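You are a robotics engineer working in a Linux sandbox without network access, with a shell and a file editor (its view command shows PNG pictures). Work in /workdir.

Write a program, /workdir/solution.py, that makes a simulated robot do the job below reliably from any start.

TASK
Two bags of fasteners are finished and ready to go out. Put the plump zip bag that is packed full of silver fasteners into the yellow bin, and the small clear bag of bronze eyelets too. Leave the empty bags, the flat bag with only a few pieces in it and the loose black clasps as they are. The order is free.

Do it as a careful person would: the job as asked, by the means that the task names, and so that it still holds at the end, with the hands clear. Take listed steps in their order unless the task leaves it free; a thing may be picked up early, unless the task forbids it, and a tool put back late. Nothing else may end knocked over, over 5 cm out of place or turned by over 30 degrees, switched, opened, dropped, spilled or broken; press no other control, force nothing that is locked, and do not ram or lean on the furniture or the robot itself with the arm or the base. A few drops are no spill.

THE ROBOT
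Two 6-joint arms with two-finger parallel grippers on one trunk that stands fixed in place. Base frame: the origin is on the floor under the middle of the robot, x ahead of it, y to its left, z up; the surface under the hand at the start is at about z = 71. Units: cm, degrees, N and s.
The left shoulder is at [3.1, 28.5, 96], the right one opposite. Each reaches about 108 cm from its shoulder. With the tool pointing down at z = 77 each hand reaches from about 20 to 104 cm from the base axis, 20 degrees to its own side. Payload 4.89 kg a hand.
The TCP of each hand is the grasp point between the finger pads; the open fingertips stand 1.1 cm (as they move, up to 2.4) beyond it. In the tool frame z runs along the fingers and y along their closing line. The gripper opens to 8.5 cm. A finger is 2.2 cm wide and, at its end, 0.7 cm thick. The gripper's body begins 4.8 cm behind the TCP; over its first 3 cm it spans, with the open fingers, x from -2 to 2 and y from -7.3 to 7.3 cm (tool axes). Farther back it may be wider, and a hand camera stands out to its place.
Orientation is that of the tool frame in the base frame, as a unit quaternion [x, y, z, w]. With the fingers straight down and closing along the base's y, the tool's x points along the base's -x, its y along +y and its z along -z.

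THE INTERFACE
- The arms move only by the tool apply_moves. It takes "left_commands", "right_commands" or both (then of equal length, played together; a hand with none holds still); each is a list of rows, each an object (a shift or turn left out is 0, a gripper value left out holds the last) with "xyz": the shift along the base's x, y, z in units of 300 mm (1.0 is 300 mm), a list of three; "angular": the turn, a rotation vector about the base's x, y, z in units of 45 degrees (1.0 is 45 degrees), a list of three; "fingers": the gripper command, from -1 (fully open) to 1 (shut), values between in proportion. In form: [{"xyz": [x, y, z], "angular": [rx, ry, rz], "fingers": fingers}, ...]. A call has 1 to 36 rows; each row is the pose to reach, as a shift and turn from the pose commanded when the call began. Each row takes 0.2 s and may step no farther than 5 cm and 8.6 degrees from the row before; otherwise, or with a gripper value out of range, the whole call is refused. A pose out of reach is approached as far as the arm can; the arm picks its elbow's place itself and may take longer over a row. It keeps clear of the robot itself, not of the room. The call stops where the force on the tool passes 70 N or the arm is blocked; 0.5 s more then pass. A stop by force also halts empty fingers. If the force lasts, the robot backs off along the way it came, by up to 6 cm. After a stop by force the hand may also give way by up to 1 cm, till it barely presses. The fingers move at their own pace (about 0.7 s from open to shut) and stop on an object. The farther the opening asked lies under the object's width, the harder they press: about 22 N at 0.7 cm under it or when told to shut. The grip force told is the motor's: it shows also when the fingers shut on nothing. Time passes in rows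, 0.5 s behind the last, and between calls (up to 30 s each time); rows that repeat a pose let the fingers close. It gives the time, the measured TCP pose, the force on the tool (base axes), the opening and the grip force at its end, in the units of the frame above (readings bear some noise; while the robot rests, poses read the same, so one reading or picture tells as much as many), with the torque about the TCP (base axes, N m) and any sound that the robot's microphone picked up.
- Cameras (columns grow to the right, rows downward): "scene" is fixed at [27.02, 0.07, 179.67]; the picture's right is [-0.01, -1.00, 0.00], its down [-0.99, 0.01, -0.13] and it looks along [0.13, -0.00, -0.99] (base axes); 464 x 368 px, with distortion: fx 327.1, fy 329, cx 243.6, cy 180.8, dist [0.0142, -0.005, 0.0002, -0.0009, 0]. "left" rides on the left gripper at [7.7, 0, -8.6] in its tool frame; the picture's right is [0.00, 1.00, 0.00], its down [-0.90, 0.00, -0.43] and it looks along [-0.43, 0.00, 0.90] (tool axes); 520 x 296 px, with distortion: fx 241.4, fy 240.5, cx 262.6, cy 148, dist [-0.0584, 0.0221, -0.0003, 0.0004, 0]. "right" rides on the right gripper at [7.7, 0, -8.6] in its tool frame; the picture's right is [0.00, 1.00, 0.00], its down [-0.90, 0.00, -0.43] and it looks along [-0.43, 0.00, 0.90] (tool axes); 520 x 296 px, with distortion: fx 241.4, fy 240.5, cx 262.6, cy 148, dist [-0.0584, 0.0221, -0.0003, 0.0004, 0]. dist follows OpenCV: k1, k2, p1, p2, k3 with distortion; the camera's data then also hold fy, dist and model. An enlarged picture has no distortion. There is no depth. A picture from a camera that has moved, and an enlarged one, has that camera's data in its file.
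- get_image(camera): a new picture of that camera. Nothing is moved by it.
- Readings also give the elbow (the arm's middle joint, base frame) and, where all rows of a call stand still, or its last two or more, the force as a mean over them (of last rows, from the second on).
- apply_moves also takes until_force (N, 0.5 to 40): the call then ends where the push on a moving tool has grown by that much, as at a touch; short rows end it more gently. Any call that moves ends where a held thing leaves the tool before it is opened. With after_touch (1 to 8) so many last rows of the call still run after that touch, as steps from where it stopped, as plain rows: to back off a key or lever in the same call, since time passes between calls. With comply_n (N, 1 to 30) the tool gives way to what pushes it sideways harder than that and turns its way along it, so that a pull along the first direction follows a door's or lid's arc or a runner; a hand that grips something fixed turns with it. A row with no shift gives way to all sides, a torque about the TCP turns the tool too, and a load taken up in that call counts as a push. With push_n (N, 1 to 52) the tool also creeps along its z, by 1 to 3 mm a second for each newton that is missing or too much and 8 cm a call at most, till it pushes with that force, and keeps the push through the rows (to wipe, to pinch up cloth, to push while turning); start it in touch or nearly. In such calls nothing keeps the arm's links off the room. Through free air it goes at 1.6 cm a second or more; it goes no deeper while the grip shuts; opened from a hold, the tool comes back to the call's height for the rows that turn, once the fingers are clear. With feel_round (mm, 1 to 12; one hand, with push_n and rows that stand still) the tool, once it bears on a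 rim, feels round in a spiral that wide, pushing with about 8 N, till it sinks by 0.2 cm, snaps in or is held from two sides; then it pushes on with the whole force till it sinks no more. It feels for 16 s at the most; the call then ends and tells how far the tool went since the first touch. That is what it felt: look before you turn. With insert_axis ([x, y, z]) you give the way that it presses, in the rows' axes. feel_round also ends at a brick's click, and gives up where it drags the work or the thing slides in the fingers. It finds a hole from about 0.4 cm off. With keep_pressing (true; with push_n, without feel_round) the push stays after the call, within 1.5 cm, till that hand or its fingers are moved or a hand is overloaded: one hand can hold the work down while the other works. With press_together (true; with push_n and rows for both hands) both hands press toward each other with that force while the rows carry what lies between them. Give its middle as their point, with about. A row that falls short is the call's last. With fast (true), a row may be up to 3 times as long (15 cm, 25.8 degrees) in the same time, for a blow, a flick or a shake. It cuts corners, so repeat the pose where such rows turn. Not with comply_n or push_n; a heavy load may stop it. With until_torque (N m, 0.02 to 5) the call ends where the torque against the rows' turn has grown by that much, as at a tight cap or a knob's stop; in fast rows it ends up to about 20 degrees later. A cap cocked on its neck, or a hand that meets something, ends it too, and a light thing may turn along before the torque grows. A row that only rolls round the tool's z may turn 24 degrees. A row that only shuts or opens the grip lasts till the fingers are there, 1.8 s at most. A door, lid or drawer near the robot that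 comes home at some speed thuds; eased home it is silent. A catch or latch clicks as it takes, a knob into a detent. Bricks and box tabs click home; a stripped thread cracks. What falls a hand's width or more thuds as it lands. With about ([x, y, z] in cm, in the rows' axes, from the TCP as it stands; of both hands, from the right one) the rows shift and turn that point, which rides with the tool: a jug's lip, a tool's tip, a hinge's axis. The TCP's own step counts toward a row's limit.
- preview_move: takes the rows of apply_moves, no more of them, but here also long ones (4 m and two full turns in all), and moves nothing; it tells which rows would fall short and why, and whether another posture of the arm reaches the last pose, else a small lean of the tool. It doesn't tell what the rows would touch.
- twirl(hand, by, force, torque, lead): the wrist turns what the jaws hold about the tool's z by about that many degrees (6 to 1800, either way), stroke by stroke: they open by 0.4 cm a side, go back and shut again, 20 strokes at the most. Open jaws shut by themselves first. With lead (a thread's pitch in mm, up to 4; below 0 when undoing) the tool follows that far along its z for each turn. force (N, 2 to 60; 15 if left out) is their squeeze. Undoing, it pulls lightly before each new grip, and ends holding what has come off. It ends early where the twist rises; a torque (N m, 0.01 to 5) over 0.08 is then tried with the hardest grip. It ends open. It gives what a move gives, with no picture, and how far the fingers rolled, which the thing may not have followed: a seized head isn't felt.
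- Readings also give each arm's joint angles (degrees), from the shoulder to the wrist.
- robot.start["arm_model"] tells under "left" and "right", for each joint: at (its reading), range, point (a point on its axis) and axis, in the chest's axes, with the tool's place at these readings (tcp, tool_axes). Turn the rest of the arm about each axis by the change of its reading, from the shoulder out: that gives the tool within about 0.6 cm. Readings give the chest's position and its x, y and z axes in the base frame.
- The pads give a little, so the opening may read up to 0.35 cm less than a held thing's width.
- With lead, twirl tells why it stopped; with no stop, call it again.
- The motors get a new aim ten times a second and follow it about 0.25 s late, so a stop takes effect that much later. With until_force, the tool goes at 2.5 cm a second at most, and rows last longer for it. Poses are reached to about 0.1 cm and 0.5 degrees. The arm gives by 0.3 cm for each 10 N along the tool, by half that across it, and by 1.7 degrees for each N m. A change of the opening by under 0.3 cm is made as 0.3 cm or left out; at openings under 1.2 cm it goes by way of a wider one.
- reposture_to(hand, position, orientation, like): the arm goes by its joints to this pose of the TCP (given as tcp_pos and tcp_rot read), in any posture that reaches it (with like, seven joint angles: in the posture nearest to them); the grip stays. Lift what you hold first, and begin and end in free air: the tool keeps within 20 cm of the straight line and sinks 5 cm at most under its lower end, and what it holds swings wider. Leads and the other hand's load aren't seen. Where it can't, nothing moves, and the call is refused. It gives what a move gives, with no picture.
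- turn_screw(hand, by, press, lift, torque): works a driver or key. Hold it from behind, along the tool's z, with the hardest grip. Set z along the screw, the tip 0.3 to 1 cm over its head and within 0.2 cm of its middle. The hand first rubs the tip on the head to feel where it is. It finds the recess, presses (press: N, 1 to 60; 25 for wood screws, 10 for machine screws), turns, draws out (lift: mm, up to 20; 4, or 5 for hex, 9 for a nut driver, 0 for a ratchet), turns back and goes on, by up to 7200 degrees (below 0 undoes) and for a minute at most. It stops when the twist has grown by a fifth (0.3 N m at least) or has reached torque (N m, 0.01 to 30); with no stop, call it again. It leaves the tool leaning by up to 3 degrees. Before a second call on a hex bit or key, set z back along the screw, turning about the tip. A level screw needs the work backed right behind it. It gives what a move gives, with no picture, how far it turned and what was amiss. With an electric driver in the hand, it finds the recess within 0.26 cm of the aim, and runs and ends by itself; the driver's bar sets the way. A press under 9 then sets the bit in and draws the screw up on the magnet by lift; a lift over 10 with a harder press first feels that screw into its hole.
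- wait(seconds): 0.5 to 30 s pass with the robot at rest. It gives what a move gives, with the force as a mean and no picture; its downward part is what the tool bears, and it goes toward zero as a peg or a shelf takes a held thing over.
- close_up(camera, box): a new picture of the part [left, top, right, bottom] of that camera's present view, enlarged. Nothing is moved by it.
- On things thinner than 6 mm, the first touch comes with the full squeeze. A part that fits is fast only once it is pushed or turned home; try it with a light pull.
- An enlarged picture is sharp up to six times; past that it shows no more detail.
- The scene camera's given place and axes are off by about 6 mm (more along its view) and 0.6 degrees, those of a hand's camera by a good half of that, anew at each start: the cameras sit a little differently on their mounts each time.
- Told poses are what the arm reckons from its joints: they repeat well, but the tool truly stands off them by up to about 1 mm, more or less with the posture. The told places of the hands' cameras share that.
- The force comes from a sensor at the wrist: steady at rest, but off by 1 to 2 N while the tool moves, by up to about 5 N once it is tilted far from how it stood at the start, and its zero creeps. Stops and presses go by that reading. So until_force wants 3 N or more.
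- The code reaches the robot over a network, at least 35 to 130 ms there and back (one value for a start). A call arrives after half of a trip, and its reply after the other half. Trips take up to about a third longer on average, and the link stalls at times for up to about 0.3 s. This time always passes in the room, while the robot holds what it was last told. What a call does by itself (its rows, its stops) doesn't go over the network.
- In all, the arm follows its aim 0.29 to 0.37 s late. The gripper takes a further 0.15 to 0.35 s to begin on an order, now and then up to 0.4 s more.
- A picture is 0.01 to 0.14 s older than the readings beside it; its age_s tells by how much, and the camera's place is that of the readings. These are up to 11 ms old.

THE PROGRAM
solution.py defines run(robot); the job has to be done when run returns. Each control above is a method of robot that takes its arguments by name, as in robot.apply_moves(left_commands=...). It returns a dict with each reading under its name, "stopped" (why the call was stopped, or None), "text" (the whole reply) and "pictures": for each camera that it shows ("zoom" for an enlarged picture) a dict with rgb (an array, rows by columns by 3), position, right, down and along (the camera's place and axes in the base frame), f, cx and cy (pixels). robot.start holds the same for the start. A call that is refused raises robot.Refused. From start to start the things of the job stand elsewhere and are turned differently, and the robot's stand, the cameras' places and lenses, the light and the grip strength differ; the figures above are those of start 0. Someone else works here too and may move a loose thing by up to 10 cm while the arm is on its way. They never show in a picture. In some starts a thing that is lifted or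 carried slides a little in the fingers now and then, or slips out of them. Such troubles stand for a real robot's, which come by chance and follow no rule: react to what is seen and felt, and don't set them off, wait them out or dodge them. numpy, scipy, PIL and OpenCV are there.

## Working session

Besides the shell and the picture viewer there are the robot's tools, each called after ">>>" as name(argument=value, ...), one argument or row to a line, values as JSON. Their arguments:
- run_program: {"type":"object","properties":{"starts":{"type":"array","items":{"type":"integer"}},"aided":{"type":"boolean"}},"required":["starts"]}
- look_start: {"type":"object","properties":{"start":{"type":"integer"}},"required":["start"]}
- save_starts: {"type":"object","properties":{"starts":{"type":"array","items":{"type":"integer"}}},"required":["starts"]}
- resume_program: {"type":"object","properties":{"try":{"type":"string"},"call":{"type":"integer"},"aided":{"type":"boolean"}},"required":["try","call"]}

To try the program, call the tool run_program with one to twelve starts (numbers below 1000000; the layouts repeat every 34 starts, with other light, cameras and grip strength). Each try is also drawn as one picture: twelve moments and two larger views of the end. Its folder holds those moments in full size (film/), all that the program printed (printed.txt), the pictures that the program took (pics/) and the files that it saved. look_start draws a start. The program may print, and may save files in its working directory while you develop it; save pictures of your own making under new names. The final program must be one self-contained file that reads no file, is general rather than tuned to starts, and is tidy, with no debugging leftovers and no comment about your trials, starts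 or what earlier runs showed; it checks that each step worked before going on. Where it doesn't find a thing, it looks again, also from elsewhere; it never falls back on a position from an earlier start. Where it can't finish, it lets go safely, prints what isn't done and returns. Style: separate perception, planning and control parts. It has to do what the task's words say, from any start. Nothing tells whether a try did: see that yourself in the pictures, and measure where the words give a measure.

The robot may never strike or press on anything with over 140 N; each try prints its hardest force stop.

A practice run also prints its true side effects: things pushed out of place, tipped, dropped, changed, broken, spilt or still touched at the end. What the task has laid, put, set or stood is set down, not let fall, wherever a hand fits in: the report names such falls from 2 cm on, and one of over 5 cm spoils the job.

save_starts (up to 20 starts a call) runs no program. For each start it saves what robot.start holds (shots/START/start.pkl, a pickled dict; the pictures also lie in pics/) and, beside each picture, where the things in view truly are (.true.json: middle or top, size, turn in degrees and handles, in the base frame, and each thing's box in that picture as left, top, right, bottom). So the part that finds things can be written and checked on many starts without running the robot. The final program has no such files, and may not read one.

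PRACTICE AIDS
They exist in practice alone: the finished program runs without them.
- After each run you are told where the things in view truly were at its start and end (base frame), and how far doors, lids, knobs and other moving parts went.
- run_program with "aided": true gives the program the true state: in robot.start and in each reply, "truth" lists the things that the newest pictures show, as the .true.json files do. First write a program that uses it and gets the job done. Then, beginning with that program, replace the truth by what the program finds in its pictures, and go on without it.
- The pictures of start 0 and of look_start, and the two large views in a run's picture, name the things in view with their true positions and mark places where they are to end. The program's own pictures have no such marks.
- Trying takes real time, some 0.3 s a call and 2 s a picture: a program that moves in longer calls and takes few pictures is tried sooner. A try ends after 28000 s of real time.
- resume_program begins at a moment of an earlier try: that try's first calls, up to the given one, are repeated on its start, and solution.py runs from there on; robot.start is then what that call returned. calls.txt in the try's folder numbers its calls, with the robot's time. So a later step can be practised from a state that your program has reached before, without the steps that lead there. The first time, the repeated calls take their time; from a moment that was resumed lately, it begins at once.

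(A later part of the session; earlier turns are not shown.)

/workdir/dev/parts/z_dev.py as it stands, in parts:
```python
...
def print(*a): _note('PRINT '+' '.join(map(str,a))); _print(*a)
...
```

>>> run_program(
  starts=[3083,3084,3085,3086,3087,3088,3089,3090,3091,3092,3093],
  aided=false,
)

```text
start 3083: the program ran to its end; ended at 179 s after 104 calls; force stops 0; side effects: none; picture: runs/024_start3083/film.png
truly, at the start (base frame, cm): filled snap bag middle [48.0, -5.0, 71.9], turned -15.0 degrees; dispatch bin top [28.9, 12.9, 71.4], turned -162.0 degrees; bronze eyelet bag middle [71.1, -22.3, 79.6], turned -170.0 degrees; clasp tub middle [64.5, -23.1, 75.0], turned 130.0 degrees; navy thread cone middle [50.5, -17.3, 76.6], turned 135.0 degrees; stray snap socket middle [49.4, 29.5, 71.2], turned 135.0 degrees; snap tray middle [62.6, 33.0, 73.5], turned 132.0 degrees; snap stud middle [67.0, 27.8, 71.6], turned 55.0 degrees; part-filled zip bag middle [67.3, 28.0, 71.6]; snap socket middle [66.6, 29.1, 71.6], turned 95.0 degrees; snap socket middle [68.2, 27.0, 71.6], turned 15.0 degrees; steel ruler middle [84.0, -40.9, 71.0], turned -163.0 degrees; empty zip bag middle [70.5, 9.4, 73.1]; snap socket middle [68.1, 28.5, 71.6], turned -65.0 degrees; snap stud middle [67.7, 29.8, 71.6], turned -25.0 degrees; empty zip bag middle [76.7, -5.0, 73.5]
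truly, at the end (base frame, cm): filled snap bag middle [28.7, 9.4, 72.4]; dispatch bin top [28.9, 12.9, 71.4], turned -162.0 degrees; bronze eyelet bag middle [29.8, 14.1, 72.9]
The bag of silver fasteners is in the bin.
The bag of bronze eyelets is in the bin.

start 3084: the program ran to its end; ended at 177 s after 102 calls; force stops 0; side effects: none; picture: runs/024_start3084/film.png
truly, at the start (base frame, cm): filled snap bag middle [43.4, -9.3, 71.9], turned 178.0 degrees; dispatch bin top [32.4, 12.8, 71.4], turned -40.0 degrees; bronze eyelet bag middle [71.1, -22.3, 79.6], turned -170.0 degrees; clasp tub middle [64.5, -23.1, 75.0], turned 130.0 degrees; steel ruler middle [84.0, -40.9, 71.0], turned -163.0 degrees; empty zip bag middle [70.5, 9.4, 73.1]; empty zip bag middle [69.0, 5.0, 73.0]; empty zip bag middle [71.4, 5.0, 72.7]; empty zip bag middle [72.2, 8.3, 72.3]; empty zip bag middle [72.9, 10.6, 72.3]; empty zip bag middle [72.3, 2.8, 72.7]; stray snap socket middle [49.4, 29.5, 71.2], turned 135.0 degrees; dispatch bin middle [32.4, 12.8, 75.0], turned -40.0 degrees; snap stud middle [67.0, 27.8, 71.6], turned 55.0 degrees; snap socket middle [68.2, 27.0, 71.6], turned 15.0 degrees; part-filled zip bag middle [67.3, 28.0, 71.6]
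truly, at the end (base frame, cm): filled snap bag middle [31.0, 9.4, 72.3]; dispatch bin top [32.4, 12.8, 71.4], turned -40.0 degrees; bronze eyelet bag middle [33.9, 14.4, 72.4]
The bag of silver fasteners is in the bin.
The bag of bronze eyelets is in the bin.

start 3085: the program ran to its end; ended at 240 s after 131 calls; force stops 0; side effects: none; picture: runs/024_start3085/film.png
truly, at the start (base frame, cm): filled snap bag middle [46.3, -2.5, 71.9], turned 126.0 degrees; dispatch bin top [25.5, 18.7, 71.4], turned 0.0 degrees; bronze eyelet bag middle [74.6, -18.8, 79.6], turned -170.0 degrees; clasp tub middle [68.0, -19.6, 75.0], turned 130.0 degrees; navy thread cone middle [54.0, -13.8, 76.6], turned 135.0 degrees; steel ruler middle [87.6, -37.3, 71.0], turned -163.0 degrees; stray snap socket middle [52.9, 33.1, 71.2], turned 135.0 degrees; empty zip bag middle [74.0, 12.9, 73.1]; empty zip bag middle [72.5, 8.5, 73.0]; bright brass button middle [41.2, 31.4, 71.3], turned -165.0 degrees; dished antique brass button middle [42.6, 34.1, 71.3], turned 155.0 degrees; flat antique brass button middle [40.4, 33.2, 71.3], turned 135.0 degrees; empty zip bag middle [75.0, 8.6, 72.7]; pearl-faced button middle [43.2, 36.2, 71.3], turned -105.0 degrees; snap tray middle [66.2, 36.5, 73.5], turned 132.0 degrees; empty zip bag middle [75.7, 11.9, 72.3]
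truly, at the end (base frame, cm): filled snap bag middle [25.5, 15.5, 72.4]; dispatch bin top [25.5, 18.7, 71.4], turned 0.0 degrees; bronze eyelet bag middle [26.8, 22.2, 72.4]
Setback: the bag is not between the fingers
The bag of silver fasteners is in the bin.
The bag of bronze eyelets is in the bin.

start 3086: the program ran to its end; ended at 182 s after 100 calls; force stops 0; side effects: none; picture: runs/024_start3086/film.png
truly, at the start (base frame, cm): filled snap bag middle [45.3, -8.0, 71.9], turned 174.0 degrees; dispatch bin top [31.5, 10.5, 71.4], turned -70.0 degrees; bronze eyelet bag middle [78.1, -22.3, 79.6], turned -170.0 degrees; clasp tub middle [71.6, -23.1, 75.0], turned 130.0 degrees; navy thread cone middle [57.5, -17.3, 76.6], turned 135.0 degrees; stray snap socket middle [56.4, 29.5, 71.2], turned 135.0 degrees; steel ruler middle [91.1, -40.9, 71.0], turned -163.0 degrees; bright brass button middle [44.7, 27.9, 71.3], turned -165.0 degrees; dished antique brass button middle [46.1, 30.6, 71.3], turned 155.0 degrees; flat antique brass button middle [43.9, 29.7, 71.3], turned 135.0 degrees; dispatch bin middle [31.5, 10.5, 75.0], turned -70.0 degrees; pearl-faced button middle [46.8, 32.6, 71.3], turned -105.0 degrees; dark-faced brass button middle [44.2, 31.6, 71.3], turned -145.0 degrees; empty zip bag middle [77.5, 9.4, 73.1]; empty zip bag middle [76.0, 5.0, 73.0]; bright brass button middle [44.8, 33.7, 71.3], turned -125.0 degrees
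truly, at the end (base frame, cm): filled snap bag middle [34.3, 11.2, 72.4]; dispatch bin top [31.5, 10.5, 71.4], turned -70.0 degrees; bronze eyelet bag middle [29.9, 7.8, 72.4]
The bag of silver fasteners is in the bin.
The bag of bronze eyelets is in the bin.

start 3087: the program ran to its end; ended at 178 s after 99 calls; force stops 0; side effects: none; picture: runs/024_start3087/film.png
truly, at the start (base frame, cm): filled snap bag middle [58.7, 0.8, 71.9], turned 90.0 degrees; dispatch bin top [39.6, 12.7, 71.4], turned 68.0 degrees; bronze eyelet bag middle [74.6, -18.8, 79.6], turned -170.0 degrees; clasp tub middle [68.0, -19.6, 75.0], turned 130.0 degrees; navy thread cone middle [54.0, -13.8, 76.6], turned 135.0 degrees; snap tray middle [66.2, 36.5, 73.5], turned 132.0 degrees; snap socket middle [70.1, 32.6, 71.6], turned 95.0 degrees; snap stud middle [70.6, 31.3, 71.6], turned 55.0 degrees; steel ruler middle [87.5, -37.3, 71.0], turned -163.0 degrees; part-filled zip bag middle [70.8, 31.5, 71.6]; snap stud middle [71.2, 33.4, 71.6], turned -25.0 degrees; snap socket middle [71.7, 30.5, 71.6], turned 15.0 degrees; snap socket middle [71.7, 32.1, 71.6], turned -65.0 degrees; stray snap socket middle [52.9, 33.1, 71.2], turned 135.0 degrees; snap socket middle [72.3, 34.1, 71.6], turned -145.0 degrees; snap stud middle [72.7, 32.9, 71.6], turned 175.0 degrees
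truly, at the end (base frame, cm): filled snap bag middle [42.2, 11.5, 72.3]; dispatch bin top [39.6, 12.7, 71.4], turned 68.0 degrees; bronze eyelet bag middle [37.5, 14.0, 72.7]
The bag of silver fasteners is in the bin.
The bag of bronze eyelets is in the bin.

start 3088: the program ran to its end; ended at 177 s after 103 calls; force stops 0; side effects: none; picture: runs/024_start3088/film.png
truly, at the start (base frame, cm): filled snap bag middle [63.0, 13.1, 71.9], turned 139.0 degrees; dispatch bin top [30.6, 19.6, 71.4], turned -143.0 degrees; bronze eyelet bag middle [78.1, -22.3, 79.6], turned -170.0 degrees; clasp tub middle [71.6, -23.1, 75.0], turned 130.0 degrees; navy thread cone middle [57.5, -17.3, 76.6], turned 135.0 degrees; stray snap socket middle [56.4, 29.5, 71.2], turned 135.0 degrees; small button middle [53.0, 39.0, 71.2], turned -101.0 degrees; small button middle [51.7, 39.7, 71.2], turned -132.0 degrees; small button middle [52.9, 40.5, 71.2], turned -70.0 degrees; snap tray middle [69.7, 33.0, 73.5], turned 132.0 degrees; pearl-faced button middle [46.8, 32.6, 71.3], turned -105.0 degrees; small button middle [50.2, 39.3, 71.2], turned 135.0 degrees; dished antique brass button middle [46.1, 30.6, 71.3], turned 155.0 degrees; small button middle [53.0, 42.0, 71.2], turned 85.0 degrees; small button middle [51.5, 41.4, 71.2], turned -39.0 degrees; small button middle [50.2, 40.9, 71.2], turned 166.0 degrees
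truly, at the end (base frame, cm): filled snap bag middle [33.3, 16.3, 72.4]; dispatch bin top [30.6, 19.6, 71.4], turned -143.0 degrees; bronze eyelet bag middle [30.3, 20.9, 72.7]
The bag of silver fasteners is in the bin.
The bag of bronze eyelets is in the bin.

start 3089: the program ran to its end; ended at 167 s after 97 calls; force stops 0; side effects: none; picture: runs/024_start3089/film.png
truly, at the start (base frame, cm): filled snap bag middle [66.7, -1.0, 71.9], turned -120.0 degrees; dispatch bin top [54.2, 16.5, 71.4], turned 153.0 degrees; bronze eyelet bag middle [81.7, -18.8, 79.6], turned -170.0 degrees; clasp tub middle [75.1, -19.6, 75.0], turned 130.0 degrees; navy thread cone middle [61.1, -13.8, 76.6], turned 135.0 degrees; dispatch bin middle [54.2, 16.5, 75.0], turned 153.0 degrees; stray snap socket middle [60.0, 33.1, 71.2], turned 135.0 degrees; snap tray middle [73.3, 36.5, 73.5], turned 132.0 degrees; dished antique brass button middle [49.7, 34.1, 71.3], turned 155.0 degrees; snap socket middle [77.2, 32.6, 71.6], turned 95.0 degrees; part-filled zip bag middle [77.9, 31.5, 71.6]; pearl-faced button middle [50.3, 36.2, 71.3], turned -105.0 degrees; snap socket middle [78.8, 30.5, 71.6], turned 15.0 degrees; flat antique brass button middle [47.4, 33.2, 71.3], turned 135.0 degrees; snap stud middle [78.3, 33.4, 71.6], turned -25.0 degrees; dark-faced brass button middle [47.7, 35.1, 71.3], turned -145.0 degrees
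truly, at the end (base frame, cm): filled snap bag middle [54.3, 12.7, 72.4]; dispatch bin top [54.1, 16.5, 71.4], turned 153.0 degrees; bronze eyelet bag middle [55.8, 18.5, 72.4]
The bag of silver fasteners is in the bin.
The bag of bronze eyelets is in the bin.

start 3090: the program ran to its end; ended at 176 s after 99 calls; force stops 0; side effects: none; picture: runs/024_start3090/film.png
truly, at the start (base frame, cm): filled snap bag middle [51.1, 20.4, 71.9], turned 120.0 degrees; dispatch bin top [31.7, 13.9, 71.4], turned -134.0 degrees; bronze eyelet bag middle [78.1, -22.3, 79.6], turned -170.0 degrees; clasp tub middle [71.6, -23.1, 75.0], turned 130.0 degrees; navy thread cone middle [57.5, -17.3, 76.6], turned 135.0 degrees; snap tray middle [69.7, 33.0, 73.5], turned 132.0 degrees; stray snap socket middle [56.4, 29.5, 71.2], turned 135.0 degrees; small button middle [53.0, 39.0, 71.2], turned -101.0 degrees; small button middle [52.9, 40.5, 71.2], turned -70.0 degrees; small button middle [53.0, 42.0, 71.2], turned 85.0 degrees; small button middle [51.7, 39.7, 71.2], turned -132.0 degrees; small button middle [51.5, 41.4, 71.2], turned -39.0 degrees; small button middle [53.0, 43.8, 71.2], turned 147.0 degrees; snap socket middle [73.7, 29.1, 71.6], turned 95.0 degrees; small button middle [50.2, 39.3, 71.2], turned 135.0 degrees; small button middle [51.7, 42.9, 71.2], turned 23.0 degrees
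truly, at the end (base frame, cm): filled snap bag middle [33.2, 11.0, 72.3]; dispatch bin top [31.7, 13.9, 71.4], turned -134.0 degrees; bronze eyelet bag middle [30.8, 14.8, 72.9]
The bag of silver fasteners is in the bin.
The bag of bronze eyelets is in the bin.

start 3091: the program ran to its end; ended at 174 s after 98 calls; force stops 0; side effects: none; picture: runs/024_start3091/film.png
truly, at the start (base frame, cm): filled snap bag middle [57.0, 19.2, 71.9], turned 12.0 degrees; dispatch bin top [38.1, 8.6, 71.4], turned 144.0 degrees; bronze eyelet bag middle [78.1, -22.3, 79.6], turned -170.0 degrees; navy thread cone middle [57.5, -17.3, 76.6], turned 135.0 degrees; clasp tub middle [71.6, -23.1, 75.0], turned 130.0 degrees; stray snap socket middle [56.4, 29.5, 71.2], turned 135.0 degrees; bright brass button middle [44.7, 27.9, 71.3], turned -165.0 degrees; dished antique brass button middle [46.1, 30.6, 71.3], turned 155.0 degrees; flat antique brass button middle [43.9, 29.7, 71.3], turned 135.0 degrees; pearl-faced button middle [46.8, 32.6, 71.3], turned -105.0 degrees; dark-faced brass button middle [44.2, 31.6, 71.3], turned -145.0 degrees; dispatch bin middle [38.1, 8.6, 75.0], turned 144.0 degrees; bright brass button middle [44.8, 33.7, 71.3], turned -125.0 degrees; flat antique brass button middle [42.6, 33.1, 71.3], turned 175.0 degrees; small button middle [53.0, 39.0, 71.2], turned -101.0 degrees; small button middle [50.2, 39.3, 71.2], turned 135.0 degrees
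truly, at the end (base frame, cm): filled snap bag middle [39.8, 12.9, 72.4]; dispatch bin top [38.1, 8.6, 71.4], turned 144.0 degrees; bronze eyelet bag middle [36.9, 5.5, 72.4]
The bag of silver fasteners is in the bin.
The bag of bronze eyelets is in the bin.

start 3092: the program ran to its end; ended at 217 s after 125 calls; force stops 0; side effects: none; picture: runs/024_start3092/film.png
truly, at the start (base frame, cm): filled snap bag middle [53.0, 27.1, 71.9], turned -40.0 degrees; dispatch bin top [35.4, 13.6, 71.4], turned 21.0 degrees; bronze eyelet bag middle [71.1, -15.2, 79.6], turned -170.0 degrees; navy thread cone middle [50.5, -10.2, 76.6], turned 135.0 degrees; clasp tub middle [64.5, -16.0, 75.0], turned 130.0 degrees; snap tray middle [62.7, 40.0, 73.5], turned 132.0 degrees; snap socket middle [66.6, 36.1, 71.6], turned 95.0 degrees; snap stud middle [67.7, 36.9, 71.6], turned -25.0 degrees; snap socket middle [68.7, 37.7, 71.6], turned -145.0 degrees; snap stud middle [67.0, 34.9, 71.6], turned 55.0 degrees; part-filled zip bag middle [67.3, 35.0, 71.6]; snap socket middle [68.1, 35.6, 71.6], turned -65.0 degrees; stray snap socket middle [49.4, 36.6, 71.2], turned 135.0 degrees; snap stud middle [69.2, 36.4, 71.6], turned 175.0 degrees; small button middle [46.0, 46.1, 71.2], turned -101.0 degrees; small button middle [45.9, 47.5, 71.2], turned -70.0 degrees
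truly, at the end (base frame, cm): filled snap bag middle [35.3, 17.0, 72.2]; dispatch bin top [35.4, 13.6, 71.4], turned 21.0 degrees; bronze eyelet bag middle [37.1, 10.2, 72.7]
Setback: the bag is not between the fingers
The bag of silver fasteners is in the bin.
The bag of bronze eyelets is in the bin.

start 3093: the program ran to its end; ended at 234 s after 131 calls; force stops 0; side effects: none; picture: runs/024_start3093/film.png
truly, at the start (base frame, cm): filled snap bag middle [53.9, 5.9, 71.9], turned -166.0 degrees; dispatch bin top [27.2, 17.6, 71.4], turned 177.0 degrees; bronze eyelet bag middle [71.1, -15.2, 79.6], turned -170.0 degrees; snap socket middle [68.2, 34.1, 71.6], turned 15.0 degrees; snap stud middle [67.0, 34.9, 71.6], turned 55.0 degrees; part-filled zip bag middle [67.3, 35.0, 71.6]; snap stud middle [69.2, 34.9, 71.6], turned -105.0 degrees; empty zip bag middle [70.5, 16.5, 73.1]; snap socket middle [68.1, 35.6, 71.6], turned -65.0 degrees; snap socket middle [70.3, 35.6, 71.6], turned 135.0 degrees; snap socket middle [66.6, 36.1, 71.6], turned 95.0 degrees; snap stud middle [69.2, 36.4, 71.6], turned 175.0 degrees; snap stud middle [67.7, 36.9, 71.6], turned -25.0 degrees; snap socket middle [68.7, 37.7, 71.6], turned -145.0 degrees; empty zip bag middle [72.9, 17.7, 72.3]; snap tray middle [62.7, 40.0, 73.5], turned 132.0 degrees
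truly, at the end (base frame, cm): filled snap bag middle [27.7, 14.4, 72.4]; dispatch bin top [27.2, 17.6, 71.4], turned 177.0 degrees; bronze eyelet bag middle [27.5, 20.0, 73.0]
Setback: the bag is not between the fingers
The bag of silver fasteners is in the bin.
The bag of bronze eyelets is in the bin.
```

```bash
cd /workdir; python3 - <<'EOF'
import numpy as np
D={2040:([27.5,21.1],[32.6,24.8],[30.6,22.9],-37),2048:([36.4,21.3],[31.5,23.7],[31.4,23.4],-128),2049:([36.4,15.3],[32.4,9.6],[34.7,12.3],-40),
2051:([33,22],[30,26.4],[31.5,23.8],-146),2052:([49.9,10.9],[56.3,14.2],[53.8,12.9],131),2053:([35.3,18.6],[29.1,19.9],[32.2,19.7],-116),
2054:([28.2,21.4],[29.2,15.9],[28.9,19.9],178),2055:([45.5,16.7],[40.9,12.6],[42.1,15.7],129),2056:([38.3,5.9],[42.9,.3],[39.5,3.7],43),
2059:([30.7,16.2],[34.6,20.5],[32.7,18.1],135),2062:([33,18.8],[27,16.7],[30.7,18],-86),3083:([28.7,9.4],[29.8,14.1],[28.9,12.9],-162),
3084:([31,9.4],[33.9,14.4],[32.4,12.8],-40),3085:([25.5,15.5],[26.8,22.2],[25.5,18.7],0),3086:([34.3,11.2],[29.9,7.8],[31.5,10.5],-70),
3087:([42.2,11.5],[37.5,14],[39.6,12.7],68),3088:([33.3,16.3],[30.3,20.9],[30.6,19.6],-143),3089:([54.3,12.7],[55.8,18.5],[54.1,16.5],153),
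3090:([33.2,11],[30.8,14.8],[31.7,13.9],-134),3091:([39.8,12.9],[36.9,5.5],[38.1,8.6],144),3092:([35.3,17],[37.1,10.2],[35.4,13.6],21),3093:([27.7,14.4],[27.5,20],[27.2,17.6],177)}
m=[]
for s,(a,b,c,y) in D.items():
    t=np.radians(y); A=np.array([[np.cos(t),np.sin(t)],[-np.sin(t),np.cos(t)]])
    m+=[float((np.array([7.9,10.9])-abs(A@(np.array(p)-c))).min()) for p in(a,b)]
print('least margin',round(min(m),1), 'layouts',len({s%34 for s in list(D)+[1021,1022,1023,1024,1025,1026,1027,1030,1037,1038,1040,1041]}))
EOF
md5sum solution.py runs/022_start1021/solution.py runs/024_start3093/solution.py
grep -l Setback runs/02[234]_*/printed.txt | wc -l
grep -n "open(\|pickle\|truth" solution.py
python3 - <<'EOF'
import glob
from PIL import Image, ImageDraw
S=[1025,1027,1037,1041,2054,2059,3085,3092,3093]
W=Image.new('RGB',(4*400,5*320))
for i,s in enumerate(S):
    d=glob.glob(f'/workdir/runs/02[234]_start{s}')[0]
    p=sorted(glob.glob(d+'/pics/*scene.png')); p=[q for q in p if not q.split('/')[-1].startswith('000')]
    for j in (0,1):
        im=Image.open(p[j]).convert('RGB').resize((400,317)); ImageDraw.Draw(im).text((4,4),f'{s} survey {j+1}',fill='red')
        W.paste(im,((i%2*2+j)*400,i//2*320))
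W.save('/workdir/dev/v.png')
EOF
```

```text
least margin 5.7 layouts 34
c420cd40d63769dece54e9c208cdd22d  solution.py
c420cd40d63769dece54e9c208cdd22d  runs/022_start1021/solution.py
c420cd40d63769dece54e9c208cdd22d  runs/024_start3093/solution.py
9
```

View /workdir/dev/v.png

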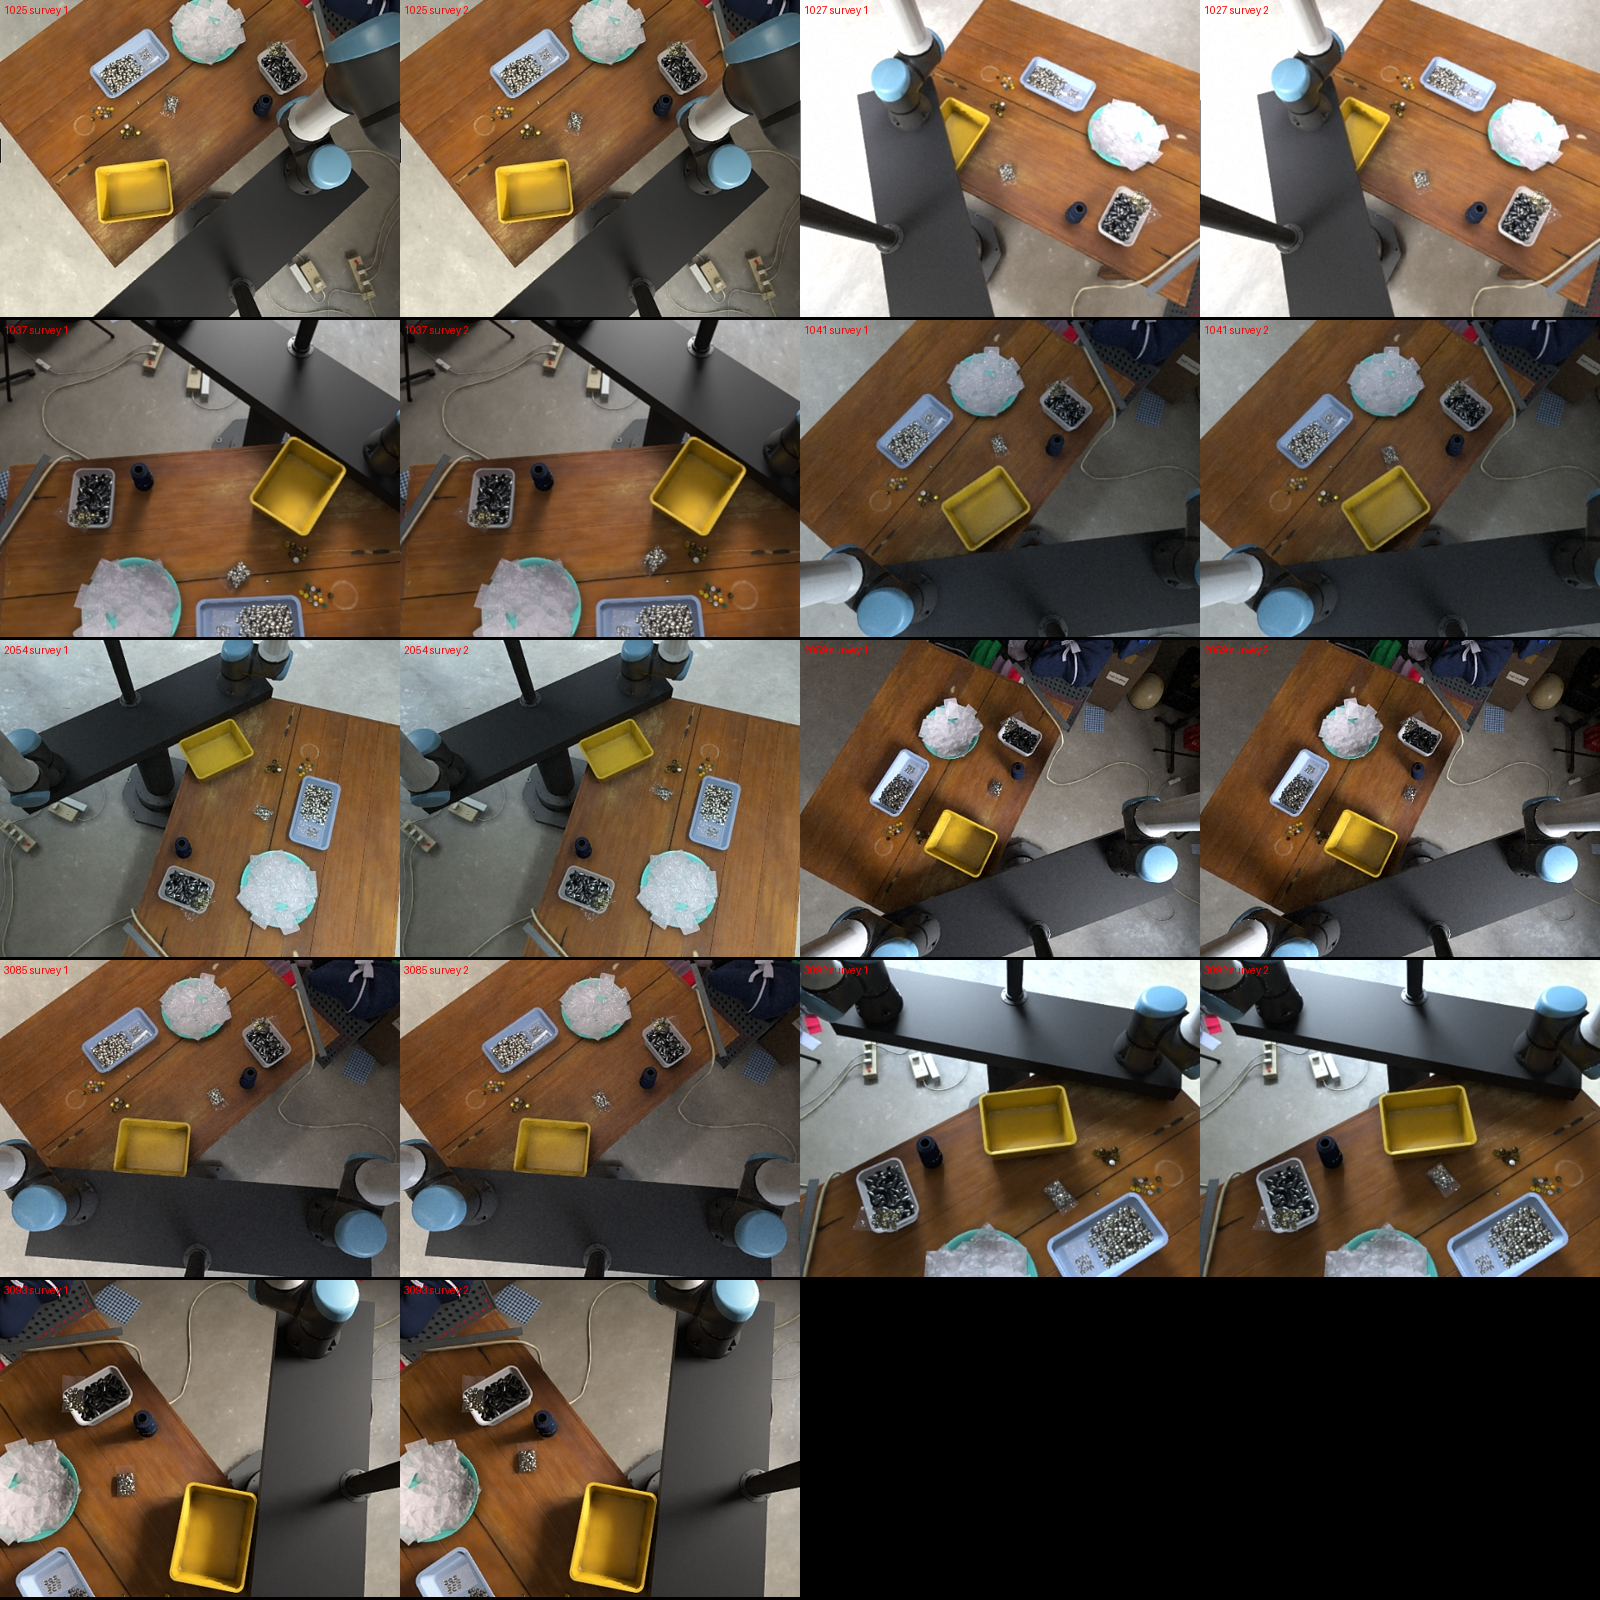

